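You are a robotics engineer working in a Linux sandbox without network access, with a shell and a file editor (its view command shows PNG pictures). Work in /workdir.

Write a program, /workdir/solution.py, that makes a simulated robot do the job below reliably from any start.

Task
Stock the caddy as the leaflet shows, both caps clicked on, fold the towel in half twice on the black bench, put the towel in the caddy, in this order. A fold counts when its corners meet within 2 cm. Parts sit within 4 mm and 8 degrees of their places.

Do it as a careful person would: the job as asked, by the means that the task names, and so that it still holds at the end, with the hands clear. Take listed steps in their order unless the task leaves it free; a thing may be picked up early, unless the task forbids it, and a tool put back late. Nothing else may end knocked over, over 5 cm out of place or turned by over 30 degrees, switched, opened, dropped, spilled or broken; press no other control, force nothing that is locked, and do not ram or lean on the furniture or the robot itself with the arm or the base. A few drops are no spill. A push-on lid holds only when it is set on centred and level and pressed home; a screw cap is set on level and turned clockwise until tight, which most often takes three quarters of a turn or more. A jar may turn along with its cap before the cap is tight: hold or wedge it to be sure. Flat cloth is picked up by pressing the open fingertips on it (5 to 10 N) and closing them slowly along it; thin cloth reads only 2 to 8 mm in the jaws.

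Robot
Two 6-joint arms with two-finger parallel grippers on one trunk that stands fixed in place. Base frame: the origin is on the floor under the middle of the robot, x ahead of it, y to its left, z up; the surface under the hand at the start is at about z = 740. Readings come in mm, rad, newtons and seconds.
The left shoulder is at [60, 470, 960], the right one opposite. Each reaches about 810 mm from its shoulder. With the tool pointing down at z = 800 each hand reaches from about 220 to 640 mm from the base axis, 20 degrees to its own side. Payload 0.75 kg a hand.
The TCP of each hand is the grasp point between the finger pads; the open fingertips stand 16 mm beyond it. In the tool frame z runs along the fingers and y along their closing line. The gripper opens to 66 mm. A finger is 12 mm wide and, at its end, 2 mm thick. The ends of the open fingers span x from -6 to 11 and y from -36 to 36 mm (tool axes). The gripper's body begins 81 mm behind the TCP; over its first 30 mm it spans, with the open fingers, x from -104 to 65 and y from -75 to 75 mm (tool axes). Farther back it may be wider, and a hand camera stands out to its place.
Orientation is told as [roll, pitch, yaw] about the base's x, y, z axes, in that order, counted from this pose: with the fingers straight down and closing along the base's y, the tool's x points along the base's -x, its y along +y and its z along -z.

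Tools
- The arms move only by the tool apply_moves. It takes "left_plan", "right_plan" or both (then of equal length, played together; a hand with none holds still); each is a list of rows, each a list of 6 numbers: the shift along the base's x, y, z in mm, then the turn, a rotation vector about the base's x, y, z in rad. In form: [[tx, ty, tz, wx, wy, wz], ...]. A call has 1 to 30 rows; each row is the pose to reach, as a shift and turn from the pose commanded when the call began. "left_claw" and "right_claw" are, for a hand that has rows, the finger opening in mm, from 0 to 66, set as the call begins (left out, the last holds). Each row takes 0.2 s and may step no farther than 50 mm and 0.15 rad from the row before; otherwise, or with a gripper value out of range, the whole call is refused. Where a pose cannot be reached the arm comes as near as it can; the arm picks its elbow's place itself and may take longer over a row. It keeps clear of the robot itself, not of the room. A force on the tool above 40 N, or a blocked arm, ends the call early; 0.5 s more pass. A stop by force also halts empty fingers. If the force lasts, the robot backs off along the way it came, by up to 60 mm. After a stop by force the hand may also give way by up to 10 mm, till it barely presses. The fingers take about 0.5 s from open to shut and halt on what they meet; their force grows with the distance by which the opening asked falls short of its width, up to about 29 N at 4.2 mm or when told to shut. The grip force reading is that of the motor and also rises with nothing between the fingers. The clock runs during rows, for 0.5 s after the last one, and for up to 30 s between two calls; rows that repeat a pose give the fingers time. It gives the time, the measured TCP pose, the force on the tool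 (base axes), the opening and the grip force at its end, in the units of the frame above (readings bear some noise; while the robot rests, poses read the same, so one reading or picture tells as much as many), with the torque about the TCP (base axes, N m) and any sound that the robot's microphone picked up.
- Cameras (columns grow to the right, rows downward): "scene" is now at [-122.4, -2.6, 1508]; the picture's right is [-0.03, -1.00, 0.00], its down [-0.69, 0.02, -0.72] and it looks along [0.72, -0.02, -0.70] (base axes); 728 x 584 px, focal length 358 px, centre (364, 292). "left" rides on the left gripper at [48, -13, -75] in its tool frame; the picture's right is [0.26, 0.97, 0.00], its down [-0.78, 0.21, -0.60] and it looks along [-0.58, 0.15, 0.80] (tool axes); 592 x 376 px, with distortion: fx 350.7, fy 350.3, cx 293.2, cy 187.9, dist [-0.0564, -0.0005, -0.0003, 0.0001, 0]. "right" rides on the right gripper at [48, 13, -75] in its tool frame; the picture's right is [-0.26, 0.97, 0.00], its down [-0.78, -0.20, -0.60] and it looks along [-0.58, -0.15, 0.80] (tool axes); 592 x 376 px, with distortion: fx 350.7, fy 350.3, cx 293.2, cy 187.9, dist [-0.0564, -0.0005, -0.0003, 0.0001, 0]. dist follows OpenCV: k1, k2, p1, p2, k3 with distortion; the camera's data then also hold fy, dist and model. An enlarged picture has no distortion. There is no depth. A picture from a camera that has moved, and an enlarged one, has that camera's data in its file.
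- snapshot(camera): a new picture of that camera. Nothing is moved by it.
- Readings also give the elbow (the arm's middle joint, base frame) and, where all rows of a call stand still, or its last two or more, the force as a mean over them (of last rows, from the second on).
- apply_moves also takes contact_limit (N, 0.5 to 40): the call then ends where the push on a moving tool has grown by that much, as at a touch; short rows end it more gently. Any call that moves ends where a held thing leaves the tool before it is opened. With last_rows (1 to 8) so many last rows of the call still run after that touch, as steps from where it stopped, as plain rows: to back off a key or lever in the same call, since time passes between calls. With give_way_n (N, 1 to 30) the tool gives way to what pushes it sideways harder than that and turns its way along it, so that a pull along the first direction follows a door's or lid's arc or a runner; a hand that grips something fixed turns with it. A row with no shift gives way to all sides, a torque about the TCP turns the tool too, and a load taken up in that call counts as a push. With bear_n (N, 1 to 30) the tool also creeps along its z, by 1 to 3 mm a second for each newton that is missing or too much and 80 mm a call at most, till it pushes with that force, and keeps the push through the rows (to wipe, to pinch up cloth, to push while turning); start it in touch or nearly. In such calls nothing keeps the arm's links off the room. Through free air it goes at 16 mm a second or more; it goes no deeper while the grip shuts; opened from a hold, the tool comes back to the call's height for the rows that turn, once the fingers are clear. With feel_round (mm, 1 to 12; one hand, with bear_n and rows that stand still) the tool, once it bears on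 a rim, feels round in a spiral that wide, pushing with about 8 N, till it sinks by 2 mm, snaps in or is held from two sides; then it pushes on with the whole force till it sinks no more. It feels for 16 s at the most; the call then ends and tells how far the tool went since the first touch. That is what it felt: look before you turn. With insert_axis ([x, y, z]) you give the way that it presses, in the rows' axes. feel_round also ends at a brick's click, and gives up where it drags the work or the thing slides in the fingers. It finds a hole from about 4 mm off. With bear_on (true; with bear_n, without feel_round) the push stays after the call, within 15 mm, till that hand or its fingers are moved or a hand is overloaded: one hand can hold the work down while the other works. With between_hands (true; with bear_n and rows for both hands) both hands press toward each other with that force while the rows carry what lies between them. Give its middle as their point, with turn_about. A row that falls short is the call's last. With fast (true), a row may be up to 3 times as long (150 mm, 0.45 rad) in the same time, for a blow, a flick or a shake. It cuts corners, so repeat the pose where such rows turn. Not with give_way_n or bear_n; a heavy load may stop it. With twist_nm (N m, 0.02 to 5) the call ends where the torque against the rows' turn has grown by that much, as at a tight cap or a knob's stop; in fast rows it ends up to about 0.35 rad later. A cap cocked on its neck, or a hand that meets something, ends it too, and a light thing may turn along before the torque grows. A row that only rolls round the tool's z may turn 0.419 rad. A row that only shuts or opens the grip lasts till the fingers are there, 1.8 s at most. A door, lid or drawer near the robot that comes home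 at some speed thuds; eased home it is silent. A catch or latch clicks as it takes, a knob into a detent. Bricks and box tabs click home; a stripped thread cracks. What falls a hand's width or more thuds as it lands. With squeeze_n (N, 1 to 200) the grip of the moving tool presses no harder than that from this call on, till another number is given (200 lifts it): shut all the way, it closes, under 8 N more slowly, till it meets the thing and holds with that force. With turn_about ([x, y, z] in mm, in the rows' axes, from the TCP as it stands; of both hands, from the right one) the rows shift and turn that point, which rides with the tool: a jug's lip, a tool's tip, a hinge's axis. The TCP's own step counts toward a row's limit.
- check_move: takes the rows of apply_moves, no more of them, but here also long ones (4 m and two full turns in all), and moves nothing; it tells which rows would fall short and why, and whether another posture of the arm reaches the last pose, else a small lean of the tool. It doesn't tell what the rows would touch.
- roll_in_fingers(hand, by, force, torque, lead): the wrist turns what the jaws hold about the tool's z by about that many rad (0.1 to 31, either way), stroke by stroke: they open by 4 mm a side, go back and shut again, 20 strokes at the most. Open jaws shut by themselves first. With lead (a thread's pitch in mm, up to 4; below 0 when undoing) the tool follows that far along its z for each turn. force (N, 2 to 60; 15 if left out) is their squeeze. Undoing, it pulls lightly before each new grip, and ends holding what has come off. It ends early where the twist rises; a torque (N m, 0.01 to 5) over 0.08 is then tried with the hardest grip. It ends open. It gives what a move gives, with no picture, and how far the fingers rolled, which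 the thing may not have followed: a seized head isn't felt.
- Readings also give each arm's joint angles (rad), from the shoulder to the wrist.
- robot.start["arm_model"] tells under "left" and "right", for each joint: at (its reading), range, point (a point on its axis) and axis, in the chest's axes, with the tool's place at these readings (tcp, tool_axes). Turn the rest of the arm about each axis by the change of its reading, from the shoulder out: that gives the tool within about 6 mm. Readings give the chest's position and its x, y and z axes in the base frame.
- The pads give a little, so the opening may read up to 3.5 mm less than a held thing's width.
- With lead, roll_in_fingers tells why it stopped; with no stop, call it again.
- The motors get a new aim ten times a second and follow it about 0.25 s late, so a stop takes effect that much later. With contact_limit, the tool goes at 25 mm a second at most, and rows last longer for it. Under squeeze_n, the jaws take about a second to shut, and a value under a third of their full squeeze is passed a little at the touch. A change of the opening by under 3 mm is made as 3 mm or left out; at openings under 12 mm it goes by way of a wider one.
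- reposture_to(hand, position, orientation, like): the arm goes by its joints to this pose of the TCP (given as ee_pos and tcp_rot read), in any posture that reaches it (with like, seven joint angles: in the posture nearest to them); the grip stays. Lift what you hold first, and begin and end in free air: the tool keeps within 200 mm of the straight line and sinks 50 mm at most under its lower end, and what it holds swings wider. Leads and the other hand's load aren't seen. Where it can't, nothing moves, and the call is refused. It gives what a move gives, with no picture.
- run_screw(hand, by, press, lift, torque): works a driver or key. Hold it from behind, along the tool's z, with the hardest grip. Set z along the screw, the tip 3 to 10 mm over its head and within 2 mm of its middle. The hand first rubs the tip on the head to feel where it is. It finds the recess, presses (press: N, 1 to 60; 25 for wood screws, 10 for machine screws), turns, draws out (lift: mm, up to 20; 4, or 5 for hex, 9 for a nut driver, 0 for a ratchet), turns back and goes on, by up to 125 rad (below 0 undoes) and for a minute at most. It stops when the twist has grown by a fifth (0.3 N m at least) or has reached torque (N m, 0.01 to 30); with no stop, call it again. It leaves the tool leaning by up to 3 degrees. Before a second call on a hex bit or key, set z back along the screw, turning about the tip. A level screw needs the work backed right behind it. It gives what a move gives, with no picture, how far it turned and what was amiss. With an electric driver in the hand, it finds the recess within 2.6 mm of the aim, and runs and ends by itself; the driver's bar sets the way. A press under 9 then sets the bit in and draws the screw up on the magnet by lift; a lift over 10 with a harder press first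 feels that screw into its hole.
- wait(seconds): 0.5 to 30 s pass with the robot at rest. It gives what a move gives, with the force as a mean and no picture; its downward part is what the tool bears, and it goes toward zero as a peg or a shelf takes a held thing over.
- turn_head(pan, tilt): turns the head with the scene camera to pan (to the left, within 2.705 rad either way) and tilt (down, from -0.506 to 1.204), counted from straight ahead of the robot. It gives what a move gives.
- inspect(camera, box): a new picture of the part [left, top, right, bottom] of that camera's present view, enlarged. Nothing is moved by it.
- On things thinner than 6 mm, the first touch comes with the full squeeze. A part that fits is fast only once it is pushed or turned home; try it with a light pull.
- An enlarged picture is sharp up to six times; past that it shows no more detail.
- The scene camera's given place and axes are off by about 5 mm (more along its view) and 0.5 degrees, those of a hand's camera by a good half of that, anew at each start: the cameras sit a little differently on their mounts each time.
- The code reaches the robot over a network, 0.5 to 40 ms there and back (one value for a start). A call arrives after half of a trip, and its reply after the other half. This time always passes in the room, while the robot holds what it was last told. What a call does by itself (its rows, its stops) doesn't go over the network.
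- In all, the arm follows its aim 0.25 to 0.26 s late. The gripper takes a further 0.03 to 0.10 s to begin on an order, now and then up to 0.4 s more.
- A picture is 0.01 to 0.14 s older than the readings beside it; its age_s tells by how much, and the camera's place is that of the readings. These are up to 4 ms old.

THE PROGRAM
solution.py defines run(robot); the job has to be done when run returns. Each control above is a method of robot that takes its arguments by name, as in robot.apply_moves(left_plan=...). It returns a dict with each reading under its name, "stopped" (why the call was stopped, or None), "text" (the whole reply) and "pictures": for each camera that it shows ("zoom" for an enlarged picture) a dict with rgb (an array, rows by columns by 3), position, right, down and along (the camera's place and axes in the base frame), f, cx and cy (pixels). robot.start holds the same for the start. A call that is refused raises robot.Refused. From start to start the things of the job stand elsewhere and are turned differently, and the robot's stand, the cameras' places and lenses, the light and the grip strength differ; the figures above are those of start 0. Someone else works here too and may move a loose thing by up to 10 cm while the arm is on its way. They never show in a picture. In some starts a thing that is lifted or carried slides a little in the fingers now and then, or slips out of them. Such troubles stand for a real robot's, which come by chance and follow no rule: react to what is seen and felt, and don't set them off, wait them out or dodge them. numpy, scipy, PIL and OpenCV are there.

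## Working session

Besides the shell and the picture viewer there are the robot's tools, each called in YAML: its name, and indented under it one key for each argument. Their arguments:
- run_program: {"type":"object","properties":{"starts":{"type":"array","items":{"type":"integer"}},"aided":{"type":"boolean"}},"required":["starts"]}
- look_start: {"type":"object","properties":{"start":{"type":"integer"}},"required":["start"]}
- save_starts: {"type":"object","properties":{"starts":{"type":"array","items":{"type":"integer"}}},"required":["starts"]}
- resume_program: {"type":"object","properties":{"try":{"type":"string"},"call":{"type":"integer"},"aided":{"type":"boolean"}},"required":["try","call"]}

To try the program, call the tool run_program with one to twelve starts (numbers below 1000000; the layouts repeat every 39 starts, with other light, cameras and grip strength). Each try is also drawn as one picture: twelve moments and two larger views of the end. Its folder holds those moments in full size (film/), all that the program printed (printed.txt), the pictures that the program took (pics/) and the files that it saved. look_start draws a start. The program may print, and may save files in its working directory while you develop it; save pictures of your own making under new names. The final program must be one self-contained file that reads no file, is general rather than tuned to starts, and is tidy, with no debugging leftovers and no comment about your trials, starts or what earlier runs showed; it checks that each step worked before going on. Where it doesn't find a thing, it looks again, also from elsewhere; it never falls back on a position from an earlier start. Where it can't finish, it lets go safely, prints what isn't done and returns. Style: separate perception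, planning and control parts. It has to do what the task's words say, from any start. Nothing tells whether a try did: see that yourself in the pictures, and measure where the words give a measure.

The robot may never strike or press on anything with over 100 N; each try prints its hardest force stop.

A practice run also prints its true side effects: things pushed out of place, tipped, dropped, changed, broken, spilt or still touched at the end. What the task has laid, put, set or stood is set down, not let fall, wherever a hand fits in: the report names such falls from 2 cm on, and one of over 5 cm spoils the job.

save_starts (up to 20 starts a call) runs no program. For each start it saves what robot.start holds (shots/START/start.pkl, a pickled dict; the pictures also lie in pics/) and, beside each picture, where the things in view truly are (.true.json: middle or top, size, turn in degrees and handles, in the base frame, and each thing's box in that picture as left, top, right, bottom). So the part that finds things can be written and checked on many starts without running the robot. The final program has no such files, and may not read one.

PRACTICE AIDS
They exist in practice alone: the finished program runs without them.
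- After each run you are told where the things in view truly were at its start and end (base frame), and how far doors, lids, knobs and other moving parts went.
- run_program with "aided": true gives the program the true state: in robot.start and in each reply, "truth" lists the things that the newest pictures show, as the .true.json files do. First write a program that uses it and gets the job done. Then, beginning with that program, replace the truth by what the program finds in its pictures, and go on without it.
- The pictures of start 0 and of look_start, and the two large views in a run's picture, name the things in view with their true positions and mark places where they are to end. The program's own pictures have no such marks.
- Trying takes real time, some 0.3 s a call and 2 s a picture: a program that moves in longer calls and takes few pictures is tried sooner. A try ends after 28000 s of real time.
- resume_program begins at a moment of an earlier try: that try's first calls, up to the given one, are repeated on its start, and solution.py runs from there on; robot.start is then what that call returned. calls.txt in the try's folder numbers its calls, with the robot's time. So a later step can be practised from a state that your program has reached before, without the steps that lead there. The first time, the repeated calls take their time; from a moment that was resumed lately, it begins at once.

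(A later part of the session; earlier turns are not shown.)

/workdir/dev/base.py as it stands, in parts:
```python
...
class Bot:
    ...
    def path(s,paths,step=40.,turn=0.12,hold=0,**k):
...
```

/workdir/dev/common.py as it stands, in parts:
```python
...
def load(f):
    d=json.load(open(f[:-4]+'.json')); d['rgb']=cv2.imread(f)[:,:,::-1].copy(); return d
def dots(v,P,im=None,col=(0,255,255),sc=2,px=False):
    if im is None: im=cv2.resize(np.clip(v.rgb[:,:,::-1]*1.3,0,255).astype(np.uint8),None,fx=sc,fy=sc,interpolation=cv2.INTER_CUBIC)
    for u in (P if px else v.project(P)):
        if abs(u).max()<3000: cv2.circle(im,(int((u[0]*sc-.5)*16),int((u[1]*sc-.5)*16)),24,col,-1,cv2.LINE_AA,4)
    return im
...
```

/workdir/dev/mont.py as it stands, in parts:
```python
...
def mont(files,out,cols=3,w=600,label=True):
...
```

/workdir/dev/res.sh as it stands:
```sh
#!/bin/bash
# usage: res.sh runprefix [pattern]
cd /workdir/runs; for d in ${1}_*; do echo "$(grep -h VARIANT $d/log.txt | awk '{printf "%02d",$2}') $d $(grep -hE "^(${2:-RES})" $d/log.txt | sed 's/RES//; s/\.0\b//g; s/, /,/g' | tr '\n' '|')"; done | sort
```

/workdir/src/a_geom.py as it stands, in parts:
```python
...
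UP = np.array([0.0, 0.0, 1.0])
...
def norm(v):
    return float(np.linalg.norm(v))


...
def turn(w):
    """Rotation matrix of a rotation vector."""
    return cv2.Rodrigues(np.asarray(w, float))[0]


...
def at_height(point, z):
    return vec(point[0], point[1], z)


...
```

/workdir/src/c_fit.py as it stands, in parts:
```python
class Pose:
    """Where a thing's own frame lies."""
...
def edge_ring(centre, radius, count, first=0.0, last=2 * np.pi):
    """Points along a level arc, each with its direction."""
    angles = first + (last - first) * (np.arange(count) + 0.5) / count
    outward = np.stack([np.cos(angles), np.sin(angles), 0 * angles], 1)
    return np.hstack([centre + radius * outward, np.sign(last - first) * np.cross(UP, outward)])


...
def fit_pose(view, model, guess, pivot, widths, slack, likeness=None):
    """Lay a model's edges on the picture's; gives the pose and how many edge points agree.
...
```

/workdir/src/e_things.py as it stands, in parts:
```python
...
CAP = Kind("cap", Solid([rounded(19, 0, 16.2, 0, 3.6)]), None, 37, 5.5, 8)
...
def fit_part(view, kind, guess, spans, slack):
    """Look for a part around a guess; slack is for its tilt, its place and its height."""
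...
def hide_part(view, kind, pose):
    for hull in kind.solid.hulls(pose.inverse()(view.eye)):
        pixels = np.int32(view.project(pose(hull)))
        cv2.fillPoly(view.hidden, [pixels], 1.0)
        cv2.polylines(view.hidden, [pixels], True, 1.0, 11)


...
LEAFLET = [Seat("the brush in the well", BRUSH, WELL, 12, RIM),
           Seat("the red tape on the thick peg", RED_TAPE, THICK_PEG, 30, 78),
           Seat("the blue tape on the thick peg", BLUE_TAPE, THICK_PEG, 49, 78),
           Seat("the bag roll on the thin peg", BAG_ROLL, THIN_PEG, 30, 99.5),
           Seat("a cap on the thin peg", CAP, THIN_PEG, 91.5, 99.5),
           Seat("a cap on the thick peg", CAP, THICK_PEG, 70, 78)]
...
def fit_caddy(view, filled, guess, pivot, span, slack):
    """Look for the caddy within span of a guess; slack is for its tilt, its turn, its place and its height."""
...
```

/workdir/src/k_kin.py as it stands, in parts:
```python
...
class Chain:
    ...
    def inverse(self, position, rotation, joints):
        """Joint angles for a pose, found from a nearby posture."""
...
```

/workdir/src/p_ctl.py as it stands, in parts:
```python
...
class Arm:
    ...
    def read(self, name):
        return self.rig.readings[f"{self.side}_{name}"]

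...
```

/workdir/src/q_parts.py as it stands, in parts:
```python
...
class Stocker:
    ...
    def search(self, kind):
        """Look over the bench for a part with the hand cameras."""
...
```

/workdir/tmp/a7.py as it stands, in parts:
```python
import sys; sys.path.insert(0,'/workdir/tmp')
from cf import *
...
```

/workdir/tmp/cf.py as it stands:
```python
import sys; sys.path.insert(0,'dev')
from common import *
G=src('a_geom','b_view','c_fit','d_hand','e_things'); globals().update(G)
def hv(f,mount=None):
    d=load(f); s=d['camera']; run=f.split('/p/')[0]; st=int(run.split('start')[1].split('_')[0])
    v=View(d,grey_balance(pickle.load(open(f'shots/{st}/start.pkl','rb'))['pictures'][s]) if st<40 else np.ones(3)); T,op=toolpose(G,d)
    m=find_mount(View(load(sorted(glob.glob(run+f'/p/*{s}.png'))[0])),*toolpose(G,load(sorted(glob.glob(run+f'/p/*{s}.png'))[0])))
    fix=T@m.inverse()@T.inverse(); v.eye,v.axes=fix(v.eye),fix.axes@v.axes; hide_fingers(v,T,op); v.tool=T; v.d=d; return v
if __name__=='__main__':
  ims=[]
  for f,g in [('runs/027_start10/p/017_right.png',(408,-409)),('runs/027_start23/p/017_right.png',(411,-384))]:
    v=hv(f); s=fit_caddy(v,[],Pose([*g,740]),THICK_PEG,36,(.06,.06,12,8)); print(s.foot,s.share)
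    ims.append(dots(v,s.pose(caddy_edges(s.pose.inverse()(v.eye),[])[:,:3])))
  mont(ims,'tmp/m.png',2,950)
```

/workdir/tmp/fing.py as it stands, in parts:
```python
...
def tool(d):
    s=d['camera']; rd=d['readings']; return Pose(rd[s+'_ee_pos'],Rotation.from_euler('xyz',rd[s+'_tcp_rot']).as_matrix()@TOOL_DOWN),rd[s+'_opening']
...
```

run_program:
  starts: [5,32,6,12,3,26,0,1,2,4,7,9]
  aided: true

```text
start 5: the program ran to its end; ended at 587 s after 484 calls; force stops 1, the hardest at 40 N; side effects: none; picture: runs/038_start5/film.png
truly, at the start (base frame, mm): round brush middle [433.0, 255.0, 768.0], turned -144.0 degrees; red tape roll middle [422.0, 408.0, 749.0], turned 166.0 degrees; blue tape roll middle [577.0, 226.0, 749.0], turned 89.0 degrees; waste bag roll middle [779.0, 289.0, 770.0], turned 166.0 degrees; peg cap middle [588.0, 330.0, 748.0], turned 70.0 degrees; peg cap middle [361.0, 313.0, 748.0], turned -148.0 degrees; towel middle [470.0, 30.0, 743.0], its own corners [[318.0, 240.0, 743.0], [318.0, -162.0, 743.0], [614.0, -172.0, 743.0], [608.0, 226.0, 762.0]], 100% lying open; black bench top [614.0, -30.0, 740.0], turned 0.0 degrees; caddy top [460.0, -375.0, 744.0], turned -90.0 degrees
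truly, at the end (base frame, mm): round brush middle [622.0, -303.0, 780.0], turned 153.0 degrees; red tape roll middle [623.0, -379.0, 779.0], turned 75.0 degrees; blue tape roll middle [623.0, -380.0, 798.0], turned -6.0 degrees; waste bag roll middle [622.0, -449.0, 800.0], turned 79.0 degrees; peg cap middle [622.0, -449.0, 840.0], turned -25.0 degrees; peg cap middle [622.0, -379.0, 818.0], turned 140.0 degrees; towel middle [456.0, -390.0, 758.0], its own corners [[378.0, -317.0, 766.0], [377.0, -308.0, 747.0], [372.0, -305.0, 753.0], [374.0, -304.0, 760.0]], 25% lying open; black bench top [614.0, -30.0, 740.0], turned 0.0 degrees; caddy top [460.0, -375.0, 744.0], turned -90.0 degrees; caddy middle [498.0, -375.0, 790.0], turned -90.0 degrees
Setback: a move was cut short (stopped in row 5 (left hand): the force on the tool passed its limit at 40 N (the readings are from after the stop); the commanded pose is now the measured one)
The caddy is stocked and the folded towel lies in it.

start 32: the program ran to its end; ended at 971 s after 720 calls; force stops 0; side effects: none; picture: runs/038_start32/film.png
truly, at the start (base frame, mm): round brush middle [355.0, 300.0, 768.0], turned -177.0 degrees; red tape roll middle [240.0, 232.0, 749.0], turned 104.0 degrees; blue tape roll middle [441.0, 380.0, 749.0], turned 118.0 degrees; waste bag roll middle [404.0, 223.0, 770.0], turned 135.0 degrees; peg cap middle [359.0, 405.0, 748.0], turned -56.0 degrees; peg cap middle [583.0, 207.0, 748.0], turned -145.0 degrees; towel middle [393.0, -95.0, 743.0], its own corners [[240.0, 113.0, 743.0], [242.0, -289.0, 743.0], [539.0, -297.0, 743.0], [537.0, 105.0, 743.0]], 100% lying open; black bench top [514.0, -80.0, 740.0], turned 0.0 degrees; caddy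 top [360.0, -425.0, 744.0], turned -90.0 degrees; caddy middle [398.0, -425.0, 790.0], turned -90.0 degrees
truly, at the end (base frame, mm): round brush middle [515.0, -353.0, 780.0], turned 129.0 degrees; red tape roll middle [517.0, -430.0, 779.0], turned 8.0 degrees; blue tape roll middle [517.0, -429.0, 798.0], turned 4.0 degrees; waste bag roll middle [515.0, -499.0, 800.0], turned 28.0 degrees; peg cap middle [373.0, -421.0, 752.0], turned 13.0 degrees; peg cap middle [583.0, 207.0, 748.0], turned -145.0 degrees; towel middle [393.0, -95.0, 743.0], its own corners [[240.0, 114.0, 743.0], [242.0, -289.0, 743.0], [539.0, -297.0, 743.0], [537.0, 105.0, 743.0]], 100% lying open; black bench top [514.0, -80.0, 740.0], turned 0.0 degrees; caddy top [354.0, -424.0, 744.0], turned -91.0 degrees; caddy middle [391.0, -424.0, 790.0], turned -91.0 degrees
Setback: the cap does not go on
Setback: the cap does not go on
Setback: the cap does not go on
Setback: the cap does not go on
Setback: the cap does not go on
Setback: the cap does not go on
Not done: a cap on the thin peg; a cap on the thick peg; the towel's first fold; the towel's second fold; the towel in the caddy.

start 6: the program ran to its end; ended at 731 s after 557 calls; force stops 1, the hardest at 47 N; side effects: none; picture: runs/038_start6/film.png
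truly, at the start (base frame, mm): round brush middle [699.0, 375.0, 768.0], turned -165.0 degrees; red tape roll middle [469.0, 461.0, 749.0], turned -81.0 degrees; blue tape roll middle [371.0, 435.0, 749.0], turned -178.0 degrees; waste bag roll middle [388.0, 283.0, 770.0], turned -157.0 degrees; peg cap middle [521.0, 365.0, 748.0], turned -179.0 degrees; peg cap middle [519.0, 273.0, 748.0], turned -126.0 degrees; towel middle [546.0, 5.0, 743.0], its own corners [[395.0, 214.0, 743.0], [394.0, -188.0, 743.0], [691.0, -198.0, 743.0], [691.0, 204.0, 743.0]], 100% lying open; black bench top [664.0, -30.0, 740.0], turned 0.0 degrees; caddy top [510.0, -375.0, 744.0], turned -90.0 degrees
truly, at the end (base frame, mm): round brush middle [660.0, -307.0, 780.0], turned 115.0 degrees; red tape roll middle [651.0, -383.0, 779.0], turned -176.0 degrees; blue tape roll middle [651.0, -382.0, 798.0], turned 92.0 degrees; waste bag roll middle [646.0, -452.0, 800.0], turned 147.0 degrees; peg cap middle [365.0, -521.0, 759.0], turned 78.0 degrees; peg cap middle [705.0, -444.0, 748.0], turned -82.0 degrees; towel middle [544.0, 7.0, 743.0], its own corners [[395.0, 214.0, 743.0], [388.0, -179.0, 743.0], [684.0, -198.0, 743.0], [692.0, 204.0, 743.0]], 100% lying open; black bench top [664.0, -30.0, 740.0], turned 0.0 degrees; caddy top [491.0, -364.0, 744.0], turned -95.0 degrees; caddy middle [528.0, -367.0, 790.0], turned -95.0 degrees
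Setback: a move was cut short (stopped in row 1 (right hand): the held thing left the tool; the commanded pose is now the measured one)
Setback: the cap does not go on
While freeing the right hand: a move was cut short (stopped in row 12 (right hand): the force on the tool passed its limit at 47 N (the readings are from after the stop); the commanded pose is now the measured one)
Setback: there is no clear way to grip it
Setback: there is no clear way to grip it
Setback: there is no clear way to grip it
Setback: there is no clear way to grip it
Not done: a cap on the thin peg; a cap on the thick peg; the towel's first fold; the towel's second fold; the towel in the caddy.

start 12: the program ran to its end; ended at 589 s after 542 calls; force stops 0; side effects: none; picture: runs/038_start12/film.png
truly, at the start (base frame, mm): round brush middle [458.0, 405.0, 768.0], turned 3.0 degrees; red tape roll middle [364.0, 427.0, 749.0], turned -58.0 degrees; blue tape roll middle [367.0, 337.0, 749.0], turned -120.0 degrees; waste bag roll middle [699.0, 206.0, 770.0], turned 132.0 degrees; peg cap middle [619.0, 348.0, 748.0], turned -80.0 degrees; peg cap middle [559.0, 253.0, 748.0], turned -177.0 degrees; towel middle [540.0, -32.0, 743.0], its own corners [[376.0, 168.0, 743.0], [398.0, -233.0, 743.0], [695.0, -226.0, 743.0], [673.0, 175.0, 743.0]], 100% lying open; black bench top [614.0, -30.0, 740.0], turned 0.0 degrees; caddy top [460.0, -375.0, 744.0], turned -90.0 degrees; caddy middle [498.0, -375.0, 790.0], turned -90.0 degrees
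truly, at the end (base frame, mm): round brush middle [621.0, -304.0, 780.0], turned -73.0 degrees; red tape roll middle [623.0, -380.0, 779.0], turned -89.0 degrees; blue tape roll middle [623.0, -380.0, 798.0], turned 177.0 degrees; waste bag roll middle [621.0, -449.0, 800.0], turned 60.0 degrees; peg cap middle [621.0, -449.0, 840.0], turned -166.0 degrees; peg cap middle [622.0, -379.0, 818.0], turned 118.0 degrees; towel middle [446.0, -389.0, 758.0], its own corners [[371.0, -312.0, 765.0], [375.0, -303.0, 747.0], [368.0, -293.0, 752.0], [371.0, -296.0, 759.0]], 26% lying open; black bench top [614.0, -30.0, 740.0], turned 0.0 degrees; caddy top [460.0, -375.0, 744.0], turned -90.0 degrees; caddy middle [497.0, -375.0, 790.0], turned -90.0 degrees
Setback: a move was cut short (stopped in row 8 (right hand): the held thing left the tool; the commanded pose is now the measured one)
The caddy is stocked and the folded towel lies in it.

start 3: the program ran to its end; ended at 627 s after 527 calls; force stops 0; side effects: none; picture: runs/038_start3/film.png
truly, at the start (base frame, mm): round brush middle [304.0, 242.0, 768.0], turned -52.0 degrees; red tape roll middle [310.0, 378.0, 749.0], turned -46.0 degrees; blue tape roll middle [644.0, 268.0, 749.0], turned -20.0 degrees; waste bag roll middle [240.0, 462.0, 770.0], turned 151.0 degrees; peg cap middle [223.0, 308.0, 748.0], turned -29.0 degrees; peg cap middle [552.0, 327.0, 748.0], turned 95.0 degrees; towel middle [369.0, -27.0, 743.0], its own corners [[236.0, 195.0, 743.0], [201.0, -206.0, 743.0], [496.0, -241.0, 743.0], [531.0, 159.0, 743.0]], 100% lying open; black bench top [514.0, -30.0, 740.0], turned 0.0 degrees; caddy top [360.0, -375.0, 744.0], turned -90.0 degrees; caddy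 middle [398.0, -375.0, 790.0], turned -90.0 degrees
truly, at the end (base frame, mm): round brush middle [517.0, -304.0, 780.0], turned -114.0 degrees; red tape roll middle [519.0, -381.0, 779.0], turned -140.0 degrees; blue tape roll middle [519.0, -380.0, 798.0], turned -117.0 degrees; waste bag roll middle [518.0, -450.0, 800.0], turned 27.0 degrees; peg cap middle [518.0, -381.0, 818.0], turned -129.0 degrees; peg cap middle [517.0, -451.0, 840.0], turned 10.0 degrees; towel middle [358.0, 430.0, 754.0], its own corners [[247.0, 442.0, 743.0], [411.0, 288.0, 743.0], [449.0, 267.0, 748.0], [324.0, 565.0, 743.0]], 38% lying open; black bench top [514.0, -30.0, 740.0], turned 0.0 degrees; caddy top [356.0, -376.0, 744.0], turned -90.0 degrees; caddy middle [393.0, -376.0, 790.0], turned -90.0 degrees; leaflet middle [740.0, -407.0, 873.0], turned -91.0 degrees
Setback: the cap does not go on
Setback: the towel measures 321 by 189 mm
Setback: the towel's edge is not where it should be
Setback: the towel's edge is not where it should be
Setback: the towel's edge is not where it should be
Not done: the towel's first fold; the towel's second fold; the towel in the caddy.

start 26: the program ran to its end; ended at 1132 s after 789 calls; force stops 1, the hardest at 50 N; side effects: none; picture: runs/038_start26/film.png
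truly, at the start (base frame, mm): round brush middle [318.0, 218.0, 768.0], turned 52.0 degrees; red tape roll middle [491.0, 274.0, 749.0], turned -162.0 degrees; blue tape roll middle [490.0, 405.0, 749.0], turned -164.0 degrees; waste bag roll middle [422.0, 269.0, 770.0], turned -80.0 degrees; peg cap middle [316.0, 344.0, 748.0], turned 76.0 degrees; peg cap middle [550.0, 197.0, 748.0], turned -121.0 degrees; towel middle [427.0, -93.0, 743.0], its own corners [[274.0, 115.0, 743.0], [276.0, -287.0, 743.0], [573.0, -295.0, 743.0], [571.0, 107.0, 743.0]], 100% lying open; black bench top [564.0, -80.0, 740.0], turned 0.0 degrees; caddy top [410.0, -425.0, 744.0], turned -90.0 degrees
truly, at the end (base frame, mm): round brush middle [567.0, -364.0, 780.0], turned -9.0 degrees; red tape roll middle [570.0, -442.0, 779.0], turned 105.0 degrees; blue tape roll middle [570.0, -441.0, 798.0], turned 87.0 degrees; waste bag roll middle [571.0, -511.0, 800.0], turned 176.0 degrees; peg cap middle [337.0, -9.0, 753.0], turned 44.0 degrees; peg cap middle [428.0, -437.0, 752.0], turned 102.0 degrees; towel middle [423.0, -91.0, 743.0], its own corners [[267.0, 115.0, 743.0], [277.0, -287.0, 743.0], [573.0, -291.0, 743.0], [564.0, 107.0, 743.0]], 100% lying open; black bench top [564.0, -80.0, 740.0], turned 0.0 degrees; caddy top [406.0, -442.0, 744.0], turned -88.0 degrees; caddy middle [444.0, -441.0, 790.0], turned -88.0 degrees
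Setback: the cap does not go on
Setback: the cap does not go on
Setback: the cap does not go on
While freeing the right hand: a move was cut short (stopped in row 9 (right hand): the force on the tool passed its limit at 50 N (the readings are from after the stop); the commanded pose is now the measured one)
Setback: the cap does not go on
Setback: the cap does not go on
Setback: the cap does not go on
Not done: a cap on the thin peg; a cap on the thick peg; the towel's first fold; the towel's second fold; the towel in the caddy.

start 0: the program ran to its end; ended at 437 s after 430 calls; force stops 0; side effects: caddy towel is still touched; picture: runs/038_start0/film.png
truly, at the start (base frame, mm): round brush middle [511.0, 266.0, 768.0], turned -21.0 degrees; red tape roll middle [463.0, 371.0, 749.0], turned 154.0 degrees; blue tape roll middle [693.0, 206.0, 749.0], turned 159.0 degrees; waste bag roll middle [708.0, 277.0, 770.0], turned 23.0 degrees; peg cap middle [420.0, 268.0, 748.0], turned 67.0 degrees; peg cap middle [341.0, 217.0, 748.0], turned -77.0 degrees; towel middle [488.0, -34.0, 743.0], its own corners [[324.0, 166.0, 743.0], [346.0, -235.0, 743.0], [643.0, -228.0, 743.0], [621.0, 173.0, 743.0]], 100% lying open; black bench top [614.0, -30.0, 740.0], turned 0.0 degrees; caddy top [460.0, -375.0, 744.0], turned -90.0 degrees; caddy middle [498.0, -375.0, 790.0], turned -90.0 degrees
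truly, at the end (base frame, mm): round brush middle [619.0, -304.0, 780.0], turned -96.0 degrees; red tape roll middle [622.0, -379.0, 779.0], turned 67.0 degrees; blue tape roll middle [622.0, -380.0, 798.0], turned 57.0 degrees; waste bag roll middle [621.0, -449.0, 800.0], turned -79.0 degrees; peg cap middle [621.0, -380.0, 818.0], turned 1.0 degrees; peg cap middle [621.0, -450.0, 840.0], turned -147.0 degrees; towel middle [353.0, -451.0, 849.0], its own corners [[398.0, -304.0, 747.0], [318.0, -440.0, 905.0], [309.0, -485.0, 889.0], [414.0, -320.0, 747.0]], 26% lying open; black bench top [614.0, -30.0, 740.0], turned 0.0 degrees; caddy top [459.0, -375.0, 744.0], turned -90.0 degrees; caddy middle [497.0, -375.0, 790.0], turned -90.0 degrees
Setback: the towel measures 569 by 138 mm
Setback: the towel's edge is not where it should be
Setback: the towel's edge is not where it should be
Setback: the towel's edge is not where it should be
Not done: the towel's first fold; the towel's second fold; the towel in the caddy.

start 1: the program ran to its end; ended at 539 s after 489 calls; force stops 0; side effects: none; picture: runs/038_start1/film.png
truly, at the start (base frame, mm): round brush middle [244.0, 275.0, 768.0], turned 168.0 degrees; red tape roll middle [540.0, 407.0, 749.0], turned -113.0 degrees; blue tape roll middle [335.0, 242.0, 749.0], turned -109.0 degrees; waste bag roll middle [310.0, 405.0, 770.0], turned 28.0 degrees; peg cap middle [614.0, 235.0, 748.0], turned -56.0 degrees; peg cap middle [620.0, 350.0, 748.0], turned 21.0 degrees; towel middle [419.0, -24.0, 743.0], its own corners [[274.0, 190.0, 743.0], [261.0, -212.0, 743.0], [557.0, -231.0, 743.0], [571.0, 170.0, 743.0]], 100% lying open; black bench top [514.0, -30.0,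 740.0], turned 0.0 degrees; caddy top [360.0, -375.0, 744.0], turned -90.0 degrees; caddy middle [398.0, -375.0, 790.0], turned -90.0 degrees
truly, at the end (base frame, mm): round brush middle [520.0, -304.0, 780.0], turned 91.0 degrees; red tape roll middle [523.0, -379.0, 779.0], turned 145.0 degrees; blue tape roll middle [522.0, -380.0, 798.0], turned -177.0 degrees; waste bag roll middle [522.0, -449.0, 800.0], turned -77.0 degrees; peg cap middle [522.0, -379.0, 818.0], turned -141.0 degrees; peg cap middle [522.0, -449.0, 840.0], turned -86.0 degrees; towel middle [349.0, -388.0, 758.0], its own corners [[270.0, -310.0, 766.0], [274.0, -310.0, 747.0], [264.0, -301.0, 752.0], [264.0, -300.0, 759.0]], 26% lying open; black bench top [514.0, -30.0, 740.0], turned 0.0 degrees; caddy top [360.0, -375.0, 744.0], turned -90.0 degrees; caddy middle [397.0, -375.0, 790.0], turned -90.0 degrees; leaflet middle [713.0, -358.0, 873.0], turned -93.0 degrees
The caddy is stocked and the folded towel lies in it.

start 2: the program ran to its end; ended at 536 s after 472 calls; force stops 0; side effects: none; picture: runs/038_start2/film.png
truly, at the start (base frame, mm): round brush middle [382.0, 295.0, 768.0], turned -23.0 degrees; red tape roll middle [591.0, 273.0, 749.0], turned -155.0 degrees; blue tape roll middle [672.0, 181.0, 749.0], turned -140.0 degrees; waste bag roll middle [428.0, 358.0, 770.0], turned 84.0 degrees; peg cap middle [426.0, 180.0, 748.0], turned -177.0 degrees; peg cap middle [278.0, 208.0, 748.0], turned 72.0 degrees; towel middle [439.0, -71.0, 743.0], its own corners [[287.0, 138.0, 743.0], [288.0, -265.0, 743.0], [585.0, -274.0, 743.0], [584.0, 129.0, 743.0]], 100% lying open; black bench top [564.0, -80.0, 740.0], turned 0.0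 degrees; caddy top [410.0, -425.0, 744.0], turned -90.0 degrees; caddy middle [448.0, -425.0, 790.0], turned -90.0 degrees
truly, at the end (base frame, mm): round brush middle [571.0, -354.0, 780.0], turned -100.0 degrees; red tape roll middle [574.0, -429.0, 779.0], turned 110.0 degrees; blue tape roll middle [574.0, -429.0, 798.0], turned 124.0 degrees; waste bag roll middle [573.0, -499.0, 800.0], turned -28.0 degrees; peg cap middle [573.0, -429.0, 818.0], turned 106.0 degrees; peg cap middle [573.0, -499.0, 840.0], turned -4.0 degrees; towel middle [408.0, -437.0, 758.0], its own corners [[329.0, -364.0, 765.0], [329.0, -360.0, 747.0], [322.0, -348.0, 751.0], [327.0, -354.0, 760.0]], 26% lying open; black bench top [564.0, -80.0, 740.0], turned 0.0 degrees; caddy top [411.0, -426.0, 744.0], turned -90.0 degrees; caddy middle [448.0, -425.0, 790.0], turned -90.0 degrees
The caddy is stocked and the folded towel lies in it.

start 4: the program ran to its end; ended at 554 s after 490 calls; force stops 0; side effects: none; picture: runs/038_start4/film.png
truly, at the start (base frame, mm): round brush middle [471.0, 322.0, 768.0], turned 41.0 degrees; red tape roll middle [421.0, 470.0, 749.0], turned 153.0 degrees; blue tape roll middle [600.0, 222.0, 749.0], turned 6.0 degrees; waste bag roll middle [391.0, 329.0, 770.0], turned 56.0 degrees; peg cap middle [412.0, 219.0, 748.0], turned -165.0 degrees; peg cap middle [508.0, 414.0, 748.0], turned 60.0 degrees; towel middle [516.0, -36.0, 743.0], its own corners [[369.0, 176.0, 743.0], [360.0, -226.0, 743.0], [657.0, -242.0, 743.0], [665.0, 160.0, 743.0]], 100% lying open; black bench top [614.0, -30.0, 740.0], turned 0.0 degrees; caddy top [460.0, -375.0, 744.0], turned -90.0 degrees
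truly, at the end (base frame, mm): round brush middle [620.0, -304.0, 780.0], turned -24.0 degrees; red tape roll middle [623.0, -379.0, 779.0], turned 59.0 degrees; blue tape roll middle [623.0, -380.0, 798.0], turned -65.0 degrees; waste bag roll middle [621.0, -449.0, 800.0], turned -24.0 degrees; peg cap middle [622.0, -449.0, 840.0], turned 129.0 degrees; peg cap middle [622.0, -379.0, 818.0], turned -24.0 degrees; towel middle [451.0, -390.0, 758.0], its own corners [[370.0, -316.0, 767.0], [383.0, -300.0, 747.0], [377.0, -297.0, 752.0], [366.0, -301.0, 759.0]], 27% lying open; black bench top [614.0, -30.0, 740.0], turned 0.0 degrees; caddy top [460.0, -375.0, 744.0], turned -90.0 degrees; caddy middle [498.0, -375.0, 790.0], turned -90.0 degrees
The caddy is stocked and the folded towel lies in it.

start 7: the program ran to its end; ended at 554 s after 480 calls; force stops 0; side effects: none; picture: runs/038_start7/film.png
truly, at the start (base frame, mm): round brush middle [363.0, 401.0, 768.0], turned -148.0 degrees; red tape roll middle [701.0, 186.0, 749.0], turned 34.0 degrees; blue tape roll middle [361.0, 303.0, 749.0], turned 78.0 degrees; waste bag roll middle [656.0, 446.0, 770.0], turned 50.0 degrees; peg cap middle [533.0, 293.0, 748.0], turned 75.0 degrees; peg cap middle [378.0, 218.0, 748.0], turned 76.0 degrees; towel middle [523.0, -32.0, 743.0], its own corners [[384.0, 186.0, 743.0], [360.0, -216.0, 743.0], [656.0, -243.0, 743.0], [679.0, 158.0, 743.0]], 100% lying open; black bench top [614.0, -30.0, 740.0], turned 0.0 degrees; caddy top [460.0, -375.0, 744.0], turned -90.0 degrees; caddy middle [498.0, -375.0, 790.0], turned -90.0 degrees
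truly, at the end (base frame, mm): round brush middle [621.0, -303.0, 780.0], turned 142.0 degrees; red tape roll middle [624.0, -379.0, 779.0], turned -55.0 degrees; blue tape roll middle [624.0, -380.0, 798.0], turned 14.0 degrees; waste bag roll middle [623.0, -450.0, 800.0], turned -46.0 degrees; peg cap middle [623.0, -379.0, 818.0], turned 3.0 degrees; peg cap middle [624.0, -449.0, 840.0], turned 6.0 degrees; towel middle [460.0, -394.0, 759.0], its own corners [[370.0, -336.0, 767.0], [381.0, -324.0, 747.0], [366.0, -316.0, 752.0], [363.0, -325.0, 759.0]], 26% lying open; black bench top [614.0, -30.0, 740.0], turned 0.0 degrees; caddy top [461.0, -376.0, 744.0], turned -90.0 degrees; caddy middle [499.0, -376.0, 790.0], turned -90.0 degrees
The caddy is stocked and the folded towel lies in it.

start 9: the program ran to its end; ended at 540 s after 479 calls; force stops 0; side effects: none; picture: runs/038_start9/film.png
truly, at the start (base frame, mm): round brush middle [609.0, 299.0, 768.0], turned 67.0 degrees; red tape roll middle [354.0, 438.0, 749.0], turned -143.0 degrees; blue tape roll middle [387.0, 243.0, 749.0], turned 163.0 degrees; waste bag roll middle [280.0, 439.0, 770.0], turned -11.0 degrees; peg cap middle [248.0, 339.0, 748.0], turned 49.0 degrees; peg cap middle [434.0, 389.0, 748.0], turned -149.0 degrees; towel middle [452.0, -9.0, 743.0], its own corners [[294.0, 196.0, 743.0], [305.0, -206.0, 743.0], [602.0, -208.0, 743.0], [591.0, 194.0, 743.0]], 100% lying open; black bench top [514.0, -30.0, 740.0], turned 0.0 degrees; caddy top [360.0, -375.0, 744.0], turned -90.0 degrees; caddy middle [398.0, -375.0, 790.0], turned -90.0 degrees
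truly, at the end (base frame, mm): round brush middle [522.0, -305.0, 780.0], turned -7.0 degrees; red tape roll middle [523.0, -380.0, 779.0], turned 121.0 degrees; blue tape roll middle [523.0, -380.0, 798.0], turned 103.0 degrees; waste bag roll middle [523.0, -449.0, 800.0], turned -114.0 degrees; peg cap middle [523.0, -449.0, 840.0], turned -26.0 degrees; peg cap middle [523.0, -379.0, 818.0], turned 128.0 degrees; towel middle [342.0, -388.0, 758.0], its own corners [[271.0, -309.0, 765.0], [266.0, -302.0, 747.0], [263.0, -296.0, 752.0], [268.0, -295.0, 760.0]], 26% lying open; black bench top [514.0, -30.0, 740.0], turned 0.0 degrees; caddy top [361.0, -375.0, 744.0], turned -90.0 degrees; caddy middle [398.0, -375.0, 790.0], turned -90.0 degrees
The caddy is stocked and the folded towel lies in it.
```

```bash
cd /workdir; dev/res.sh 038 | sed -E 's/FAIL [0-9]+ //g; s/the towel.s edge is not where it should be/EDGE/g; s/the bag roll is not where it was/BAG/g' | cut -c4-420
```

```text
038_start0 | stocked 386 414 316| sh 0.3 -1| op 4.1 6.2| is 569 138| the towel measures 569 by 138 mm| EDGE| EDGE| EDGE| undone 3|
038_start1 | stocked 379 412 311| sh -0.3 -2.3| op 4.8 4.2| is 410 155| F1 [9,-13] [9,-11]| sh 3.5| sh 1.7| op 6.3| mv 19 4 sl [0,0] pe [1,0] le [-0,-2]| is 208 159| 2 16 [[2,-3],[9,-10],[7,-14]]| W 16 [[4,-2],[7,-12],[5,-15]]| is 212 152| op 9| is 224 153| 3 14 [[4,-0],[10,-9],[10,-10]]| undone 0|
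038_start12 | a move was cut short (stopped in row 8 (right hand): the held thing le| stocked 436 409 310| sh -1 -0.8| op 4.3 4.1| is 406 152| F1 [7,-12] [9,-11]| sh -1.5| sh 1.6| op 6.2| mv 22 2 sl [0,0] pe [1,0] le [-1,-0]| is 205 154| 2 14 [[-3,-2],[9,-10],[1,-12]]| W 13 [[-0,-0],[7,-11],[1,-12]]| is 208 162| op 8.9| is 218 160| 3 19 [[4,9],[7,-10],[4,-7]]| undone 0|
038_start2 | stocked 378 416 311| sh 1.5 0.2| op 4.1 4.6| is 413 150| F1 [9,-14] [5,-14]| sh -0.5| sh -0.1| op 6.5| mv 23 2 sl [0,0] pe [1,0] le [1,-2]| is 209 156| 2 16 [[-7,-5],[5,-14],[-2,-16]]| W 16 [[-5,-1],[1,-15],[-4,-15]]| is 210 157| op 11.6| is 226 160| 3 17 [[-0,4],[7,-12],[2,-6]]| undone 0|
038_start26 | the cap does not go on| the cap does not go on| the cap does not go on| FREE a move was cut short (stopped in row 9 (right hand): the force on the | the cap does not go on| the cap does not go on| the cap does not go on| undone 5|
038_start3 | the cap does not go on| stocked 521 422 301| sh 1.2 0.2| op 7 4.3| is 321 189| the towel measures 321 by 189 mm| sh -4.3| EDGE| sh -3.8| EDGE| sh -3.9| EDGE| undone 3|
038_start32 | the cap does not go on| the cap does not go on| the cap does not go on| the cap does not go on| the cap does not go on| the cap does not go on| undone 5|
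038_start4 | stocked 391 408 309| sh -3.4 0.8| op 4.1 4.1| is 403 153| F1 [9,-11] [6,-11]| sh 3.5| sh -1.8| op 7.1| mv 23 6 sl [0,2] pe [3,-2] le [-1,0]| is 200 165| 2 19 [[11,6],[6,-11],[17,-8]]| W 21 [[14,7],[4,-12],[15,-11]]| is 206 155| op 10.8| is 227 161| 3 21 [[13,16],[6,-3],[17,1]]| undone 0|
038_start5 | stocked 426 407 306| sh -1.8 -1.3| op 4.2 4.2| is 402 155| F1 [9,-13] [4,-10]| sh 2.4| sh 0.9| op 5.9| a move was cut short (stopped in row 5 (left hand): the force on the t| W 14 [[-0,2],[2,-11],[-1,-12]]| is 209 155| 2 14 [[0,-2],[-2,11],[1,12]]| op 8.8| is 218 159| 3 14 [[-1,9],[5,-3],[3,-4]]| undone 0|
038_start6 | a move was cut short (stopped in row 1 (right hand): the held thing le| the cap does not go on| FREE a move was cut short (stopped in row 12 (right hand): the force on the| there is no clear way to grip it| there is no clear way to grip it| there is no clear way to grip it| there is no clear way to grip it| undone 5|
038_start7 | stocked 394 404 304| sh -1.1 -4.4| op 4.1 4.1| is 402 155| F1 [10,-13] [11,-11]| sh 2.9| sh 1.2| op 6.8| mv 20 1 sl [0,0] pe [-0,1] le [-1,0]| is 200 160| 2 16 [[1,-1],[12,-11],[11,-12]]| W 16 [[6,3],[10,-13],[11,-12]]| is 204 162| op 9.9| is 222 155| 3 20 [[11,12],[15,-8],[18,1]]| undone 0|
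038_start9 | stocked 387 410 310| sh 0.1 -1.9| op 4.6 4.6| is 402 153| F1 [8,-11] [5,-8]| sh 0.9| sh 1.5| op 6.8| mv 20 2 sl [0,0] pe [1,0] le [-0,-0]| is 207 154| 2 15 [[-7,0],[5,-9],[-3,-12]]| W 14 [[-3,3],[4,-9],[-2,-10]]| is 208 153| op 9.5| is 224 159| 3 15 [[-5,7],[3,-6],[-2,-7]]| undone 0|
```

```bash
cd /workdir; for s in 32 26 3 6; do echo == $s; awk '/grasp right cap/{f=1} f' runs/038_start$s/log.txt | grep -E "^(held|above|line up|true miss)|feel_round" | sed -E 's/\{.bear_n.*feel_round.: ([0-9])\}/FEEL\1/; s/the right tool went since the first touch//; s/true \[[0-9., -]*\] -[0-9.]+//; s/stopped in row.*//' | cut -c1-135 | head -$([ $s = 32 ] && echo 16 || echo 10); done
```

```text
== 32
held cap [3.1, 0.2, 20.1] d [1.77, 0.24, -0.03] dax [-1.53, -1.39, 0.04] q 1.0 1.0 46 true [437.0, -501.0, 791.0] 1
held cap [3.01, 0.26, 19.87] d [-0.1, 0.03, -0.19] dax [-0.57, -0.39, 0.03] q 1.0 0.89 46 true [523.0, -504.0, 848.0] 3
above [364.3, -424.2, 741.7] yaw -0.2 tilt 0.1 q 0.8 0.91 164 d [3.46, 3.92, -0.95] 
line up miss [-2.95, -4.71, 15.86] tilt 0.58
true miss [-0.4, -3.4, 16.5] 3
held cap [3.24, 0.42, 19.67] d [0.23, 0.16, -0.2] dax [-0.08, -0.33, 0.01] q 0.98 0.85 46 true [526.0, -498.0, 847.0] 2
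above [364.2, -423.9, 741.6] yaw -0.3 tilt 0.1 q 0.8 0.92 167 d [-0.09, -0.05, -0.08] 
line up miss [0.48, 1.59, 14.93] tilt 0.6
true miss [2.6, 2.6, 15.5] 2
held cap [3.28, 0.5, 19.87] d [0.04, 0.08, 0.21] dax [-0.37, 0.04, 0.01] q 1.0 0.84 46 true [526.0, -499.0, 847.0] 2
above [363.7, -424.0, 741.0] yaw -0.3 tilt 0.1 q 0.8 0.88 162 d [-0.48, 0.05, -0.41] 
line up miss [0.44, -0.12, 15.34] tilt 0.26
true miss [2.6, 1.6, 15.5] 2
 # 313 318.3 apply R [527.6, -499.3, 851.9] F [-0.1, 0.5, 3.1] op 36.8 FEEL5 [': [-0.2, 1.5, -8.4]', '
 # 314 335.6 apply R [527.4, -499.9, 851.3] F [-3.7, 0.2, 10.3] op 36.8 FEEL4 [': [-0.3, 0.0, -0.4]']
held cap [4.41, 0.3, 18.64] d [1.14, -0.2, -1.23] dax [-5.44, 0.9, 0.49] q 1.0 0.89 45 true [522.0, -504.0, 850.0] 10
== 26
held cap [-0.55, 0.76, 19.4] d [-0.0, 0.76, -1.09] dax [1.99, -2.61, 0.11] q 0.93 1.0 46 true [488.0, -501.0, 790.0] 1
held cap [-0.43, 0.62, 19.49] d [0.12, -0.14, 0.09] dax [1.14, -2.1, 0.19] q 1.0 0.91 45 true [572.0, -500.0, 847.0] 4
above [414.5, -430.3, 740.4] yaw 1.0 tilt 0.1 q 0.67 0.85 175 d [4.0, -0.65, -1.44] 
line up miss [-4.91, 0.68, 16.35] tilt 2.55
true miss [-1.4, 0.6, 15.5] 4
held cap [-0.4, 0.73, 19.62] d [0.03, 0.11, 0.13] dax [0.02, -0.88, 0.08] q 0.98 0.96 46 true [577.0, -501.0, 847.0] 3
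above [413.4, -430.5, 739.1] yaw 1.1 tilt 0.2 q 0.64 0.81 160 d [-1.08, 0.31, -1.24] 
line up miss [0.63, -0.53, 16.09] tilt 0.88
true miss [3.6, -0.4, 15.5] 3
 # 336 343.5 apply R [582.7, -497.3, 849.5] F [0.1, -3.1, 9.6] op 36.9 FEEL5 [': [4.0, 3.8, -9.1]']
== 3
held cap [2.8, 0.59, 19.75] d [-0.28, 0.58, 0.12] dax [0.15, -0.46, 0.0] q 1.0 1.0 46 true [442.0, -450.0, 790.0] 0
held cap [2.7, 0.5, 20.3] d [-0.11, -0.13, 0.51] dax [0.29, 0.02, 0.0] q 1.0 0.99 46 true [525.0, -448.0, 849.0] 1
above [361.6, -378.2, 741.7] yaw 1.5 tilt 0.2 q 0.7 0.97 205 d [-0.59, 0.5, -1.06] 
line up miss [-0.93, 1.11, 16.55] tilt 0.1
true miss [2.6, 1.6, 17.5] 1
held cap [2.43, 0.59, 20.0] d [-0.26, 0.13, -0.27] dax [0.06, 0.06, -0.0] q 1.0 0.99 45 true [524.0, -449.0, 846.0] 2
above [361.5, -379.0, 741.6] yaw 1.8 tilt 0.3 q 0.71 0.93 204 d [-0.11, 0.07, 0.07] 
line up miss [-1.77, 1.04, 14.4] tilt 0.41
true miss [1.6, 0.6, 14.5] 2
held cap [2.94, 0.37, 19.89] d [0.52, -0.22, -0.1] dax [0.05, -0.02, 0.0] q 1.0 0.99 46 true [525.0, -450.0, 847.0] 1
== 6
held cap [6.2, 0.2, 22.0] d [1.88, 0.2, -0.48] dax [-1.03, -0.6, 0.3] q 1.0 1.0 46 true [588.0, -449.0, 790.0] 0
held cap [6.2, 0.3, 22.4] d [0.06, 0.08, 0.48] dax [0.2, -0.84, -0.04] q 0.98 0.79 47 true [674.0, -450.0, 847.0] 2
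above [512.3, -378.1, 740.4] yaw 0.1 tilt 0.1 q 0.71 0.73 109 d [0.84, -0.01, -2.14] 
line up miss [-1.12, 0.15, 16.1] tilt 0.83
true miss [1.6, -0.4, 15.5] 2
 # 270 305.6 apply R [682.8, -452.4, 857.2] F [9.9, 0.5, 1.6] op 36.7 FEEL5 [': [7.1, 1.8, -5.9]', '
 # 271 315.9 apply R [689.8, -451.9, 797.9] F [3.5, 0.0, 9.5] op 36.5 FEEL4 [': [2.0, 0.8, -54.9]']
held cap [3.33, 1.61, 16.69] d [-2.92, 1.31, -5.76] dax [-3.48, 1.78, 1.14] q 0.72 0.71 43 true [665.0, -455.0, 857.0] 96
above [504.0, -373.8, 741.0] yaw -1.8 tilt 0.2 q 0.67 0.8 123 d [-0.57, 0.91, -1.19] 
line up miss [2.4, -2.4, 24.7] tilt 4.17
```

```bash
cd /workdir; cat > tmp/a8.py <<'E'
import glob,re,sys,ast,numpy as np
def L(s): return np.array(ast.literal_eval(re.search(r'\[[^\]]*\]',s).group(0)))
out={}
for run in sorted(sum((glob.glob(f'runs/{r}_*') for r in sys.argv[1:]),[])):
    try: lines=open(run+'/log.txt').read().split('\n')
    except: continue
    for i,l in enumerate(lines):
        if l.startswith('true miss') and lines[i-1].startswith('line up') and i+3<len(lines):
            k=[j for j in range(i+1,i+4) if "'bear_n': 16" in lines[j] or 'snap' in lines[j]]
            if not k or any(x.startswith('held') for x in lines[i+1:k[0]]): continue
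            t=L(l); tilt=int(l.split()[-1])
            if tilt>6: continue
            r='S' if 'snap' in lines[k[0]] else 's' if 'snap' in lines[k[0]+1] else 'X'
            out.setdefault(round(t[0]),[]).append(f'{r}{t[1]:+.0f}')
for k in sorted(out): print(k,' '.join(sorted(out[k])))
E
python3 tmp/a8.py 029 030 031 032 033 034 035 036 037 038
```

```text
-14 X+44
-9 X-26
-8 X-29
-7 X-26
-2 s+2
-1 S-1 X+11 X+8
0 S+0 S+1 S+2 S+3 S-0 S-0 S-1 S-1 S-2 S-2 X+9 s-2
1 S+0 S+0 S+0 S+0 S+1 S+2 S-0 S-0 S-0 S-1 S-1 S-1 S-2 X+1 X+11 X+9 X-1 s-0 s-1 s-1
2 S+1 S+1 S+2 S-0 S-0 S-1 S-1 S-1 S-2 S-2 X+2 X-0 X-0 s+1 s-0
3 S+1 S+1 S-0 X+2 X+4 X-0 s+1 s-0
4 S-1 X-0 X-1
```

```bash
cd /workdir; cat > tmp/a6.py <<'E'
import sys; sys.path.insert(0,'/workdir/tmp')
from cf import *
import ast
def L(s): return np.array(ast.literal_eval(re.search(r'\[[^\]]*\]',s).group(0)))
cases=[]
for run in sorted(glob.glob('runs/037_*')+glob.glob('runs/038_*')):
    lines=open(run+'/log.txt').read().split('\n'); nf=0; last=0; skew=None; cnt={}
    for i,l in enumerate(lines):
        if l.startswith(' # '): last=int(l.split()[1])
        if l.startswith('skew'): skew=turn(np.radians(L(l)))
        if l.startswith('seated'):
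            m=L(l); q=l.split(']')[1].split()
            if float(q[1])*min(1,float(q[2]))>.2 and norm(m[:2])<6 and abs(m[2])<6: nf=min(nf+1,5)
        if l.startswith('above') and lines[i+2].startswith('true miss') and int(lines[i+2].split()[-1])<6:
            cnt[nf]=cnt.get(nf,0)+1
            if cnt[nf]>3: continue
            f=f'{run}/p/{last+1:03d}_right.png'
            if not glob.glob(f): continue
            v=hv(f); T=v.tool; v.eye=skew@(v.eye-T.origin)+T.origin; v.axes=skew@v.axes; v.tool=Pose(T.origin,skew@T.axes)
            seat=LEAFLET[nf]; k=seat.kind
            c=fit_part(v,k,Pose(v.tool(L(lines[i-1]))),(8,2,10),(.06,4,4)); hide_part(v,k,c.pose)
            g=Pose(L(l)-L(l.split(' d ')[1]),turn(np.radians(float(l.split('yaw ')[1].split()[0]))*UP))
            s=fit_caddy(v,LEAFLET[:nf],g,at_height(seat.foot,seat.top),8,(.004,.02,4,1.5))
            cases.append(dict(f=f,nf=nf,skew=skew,c=(c.pose.origin,c.pose.axes),g=(g.origin,g.axes),s=(s.pose.origin,s.pose.axes),share=s.share,t=L(lines[i+2]),tilt=int(lines[i+2].split()[-1])))
pickle.dump(cases,open('tmp/cases.pkl','wb'))
E
python3 tmp/a6.py; cat > tmp/a9.py <<'E'
import sys; sys.path.insert(0,'/workdir/tmp')
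from cf import *
cases=pickle.load(open('tmp/cases.pkl','rb')); rows=[]; ims=[]
for d in cases:
    nf=d['nf']
    if nf<4: continue
    v=hv(d['f']); skew=d['skew']; T=v.tool; v.eye=skew@(v.eye-T.origin)+T.origin; v.axes=skew@v.axes
    c=Pose(*d['c']); hide_part(v,CAP,c); seat=LEAFLET[nf]; below=LEAFLET[{4:3,5:2}[nf]]; solid=below.kind.solid; top=below.foot+solid.height*UP
    edges=np.vstack([edge_ring(top,r,72) for r in (solid.radius,solid.core)])
    s=Pose(*d['s']); r=[nf,*(s.inverse()(c.origin)-seat.foot-d['t'])]
    pose,ag,seen=fit_pose(v,lambda eye:edges,s,top,(9,7,5,4,3),[1e-3]*3+[3,3,.01])
    r+=[ag/max(seen,1),seen,*(pose.inverse()(c.origin)-seat.foot-d['t'])]; rows.append(r)
    if len(rows)%9==0: ims.append(dots(v,pose(edges[:,:3]),col=(0,0,255))[:420,350:850])
R=np.array(rows)
for k in (4,5):
    r=R[R[:,0]==k]; print(k,len(r),'global',r[:,1:4].mean(0),r[:,1:4].std(0),'rim',r[:,6:9].mean(0),r[:,6:9].std(0),np.abs(r[:,6:9]).max(0),'share',np.percentile(r[:,4],[0,10,50]),'seen',np.percentile(r[:,5],[0,10,50]))
mont(ims[:8],'tmp/m.png',4,350)
E
python3 tmp/a9.py
```

```text
4 49 global [-1.44 -0.43  0.28] [2.59 4.96 0.95] rim [-0.85 -0.69  0.28] [2.6  4.91 0.95] [14.59 33.72  4.92] share [0.   0.   0.65] seen [ 0.  0. 16.]
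5 35 global [-0.15  0.31  0.63] [0.72 0.62 0.68] rim [-0.5   0.4   0.63] [0.57 0.76 0.68] [1.56 1.96 1.72] share [0.66 0.74 0.87] seen [35. 53. 62.]
```

```bash
cd /workdir; cat >> tmp/a9.py <<'E'
for d,r in zip([d for d in cases if d['nf']>=4],R):
    if r[0]==4: print(d['f'][5:].replace('_right.png','').replace('start',''),d['t'],d['tilt'],r[1:4].round(1),r[4].round(2),int(r[5]),r[6:8].round(1))
E
python3 tmp/a9.py | tail -n +3 | awk 'NR%2==0'
```

```text
037_12/p/336 [ 1.6 -1.4 17.5] 1 [-0.9  0.1  0.5] 0.96 27 [ 0.4 -1.3]
037_13/p/325 [-0.4 -2.4 18.5] 2 [-2.5 -1.  -0.4] 0.53 17 [-2.8 -2.5]
037_13/p/335 [ 1.6  0.6 14.5] 1 [-1.5 -1.7  0.5] 0.88 16 [-1.4 -1.8]
037_17/p/283 [-1.4 -2.4 10.5] 2 [-0.   0.6  0.5] 0.0 0 [-0.   0.6]
037_26/p/346 [-3.7  -1.18 15.5 ] 4 [-1.9  1.5  0.6] 0.0 0 [-1.9  1.5]
037_3/p/296 [ 3.6 -0.4 16.5] 1 [-1.8  0.4 -0.4] 0.72 25 [-0.   0.7]
037_31/p/302 [ 2.6 -2.4 17.5] 1 [-0.   0.4 -1.1] 0.96 27 [ 1.5 -0.5]
037_35/p/266 [ 1.6 -0.4 15.5] 1 [-1.6 -0.7  0.1] 0.68 19 [-1.5 -2.3]
037_36/p/282 [ 1.6 -3.4 15.5] 2 [-1.9  0.9  0. ] 0.0 0 [-1.9  0.9]
037_6/p/268 [ 0.6 -0.4 16.5] 2 [ 0.3 -0.8 -2.2] 0.88 32 [ 2.5 -1.5]
038_0/p/296 [ 1.6 -0.4 15.5] 1 [-3.1 -0.   0.9] 0.0 2 [-3.1 -0. ]
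038_1/p/291 [ 1.6 -0.4 16.5] 1 [-1.4  2.4 -0.1] 0.0 0 [-1.4  2.4]
038_1/p/301 [ 0.6 -1.4 12.5] 2 [-1.2  1.7  1. ] 0.0 0 [-1.2  1.7]
038_12/p/349 [ 0.6 -0.4 14.5] 0 [-0.7  1.1  0.8] 0.65 17 [0.2 1.3]
038_26/p/331 [-1.4  0.6 15.5] 4 [-3.6  0.1  0.9] 0.0 0 [-3.6  0.1]
038_26/p/371 [-25.8  40.6  12.5] 5 [ 15.1 -34.2   4.9] 0.41 121 [ 14.6 -33.7]
038_3/p/301 [ 1.6  0.6 14.5] 2 [-3.4  0.3 -0.3] 0.0 0 [-3.4  0.3]
038_32/p/303 [-0.4 -3.4 16.5] 3 [-2.6 -1.3 -0.6] 0.9 21 [-0.6 -1.8]
038_32/p/311 [ 2.6  1.6 15.5] 2 [-2.2 -1.7 -0.1] 0.75 16 [-2.  -2.1]
038_4/p/308 [ 2.6  0.6 14.5] 1 [-2.2 -0.1  0.1] 0.69 16 [-1.6  0.7]
038_5/p/308 [ 0.6  0.6 14.5] 2 [-3.   0.9  0.6] 0.0 0 [-3.   0.9]
038_6/p/268 [ 1.6 -0.4 15.5] 2 [-2.6  0.5  0.5] 0.59 27 [-0.6  1.2]
038_6/p/367 [ 3.84 -1.2  17.5 ] 1 [-3.1  1.  -0.5] 0.71 28 [-0.8  0.9]
038_7/p/300 [ 2.6  0.6 15.5] 2 [-2.5 -0.4  0.8] 1.0 12 [-2.1 -0.6]
```

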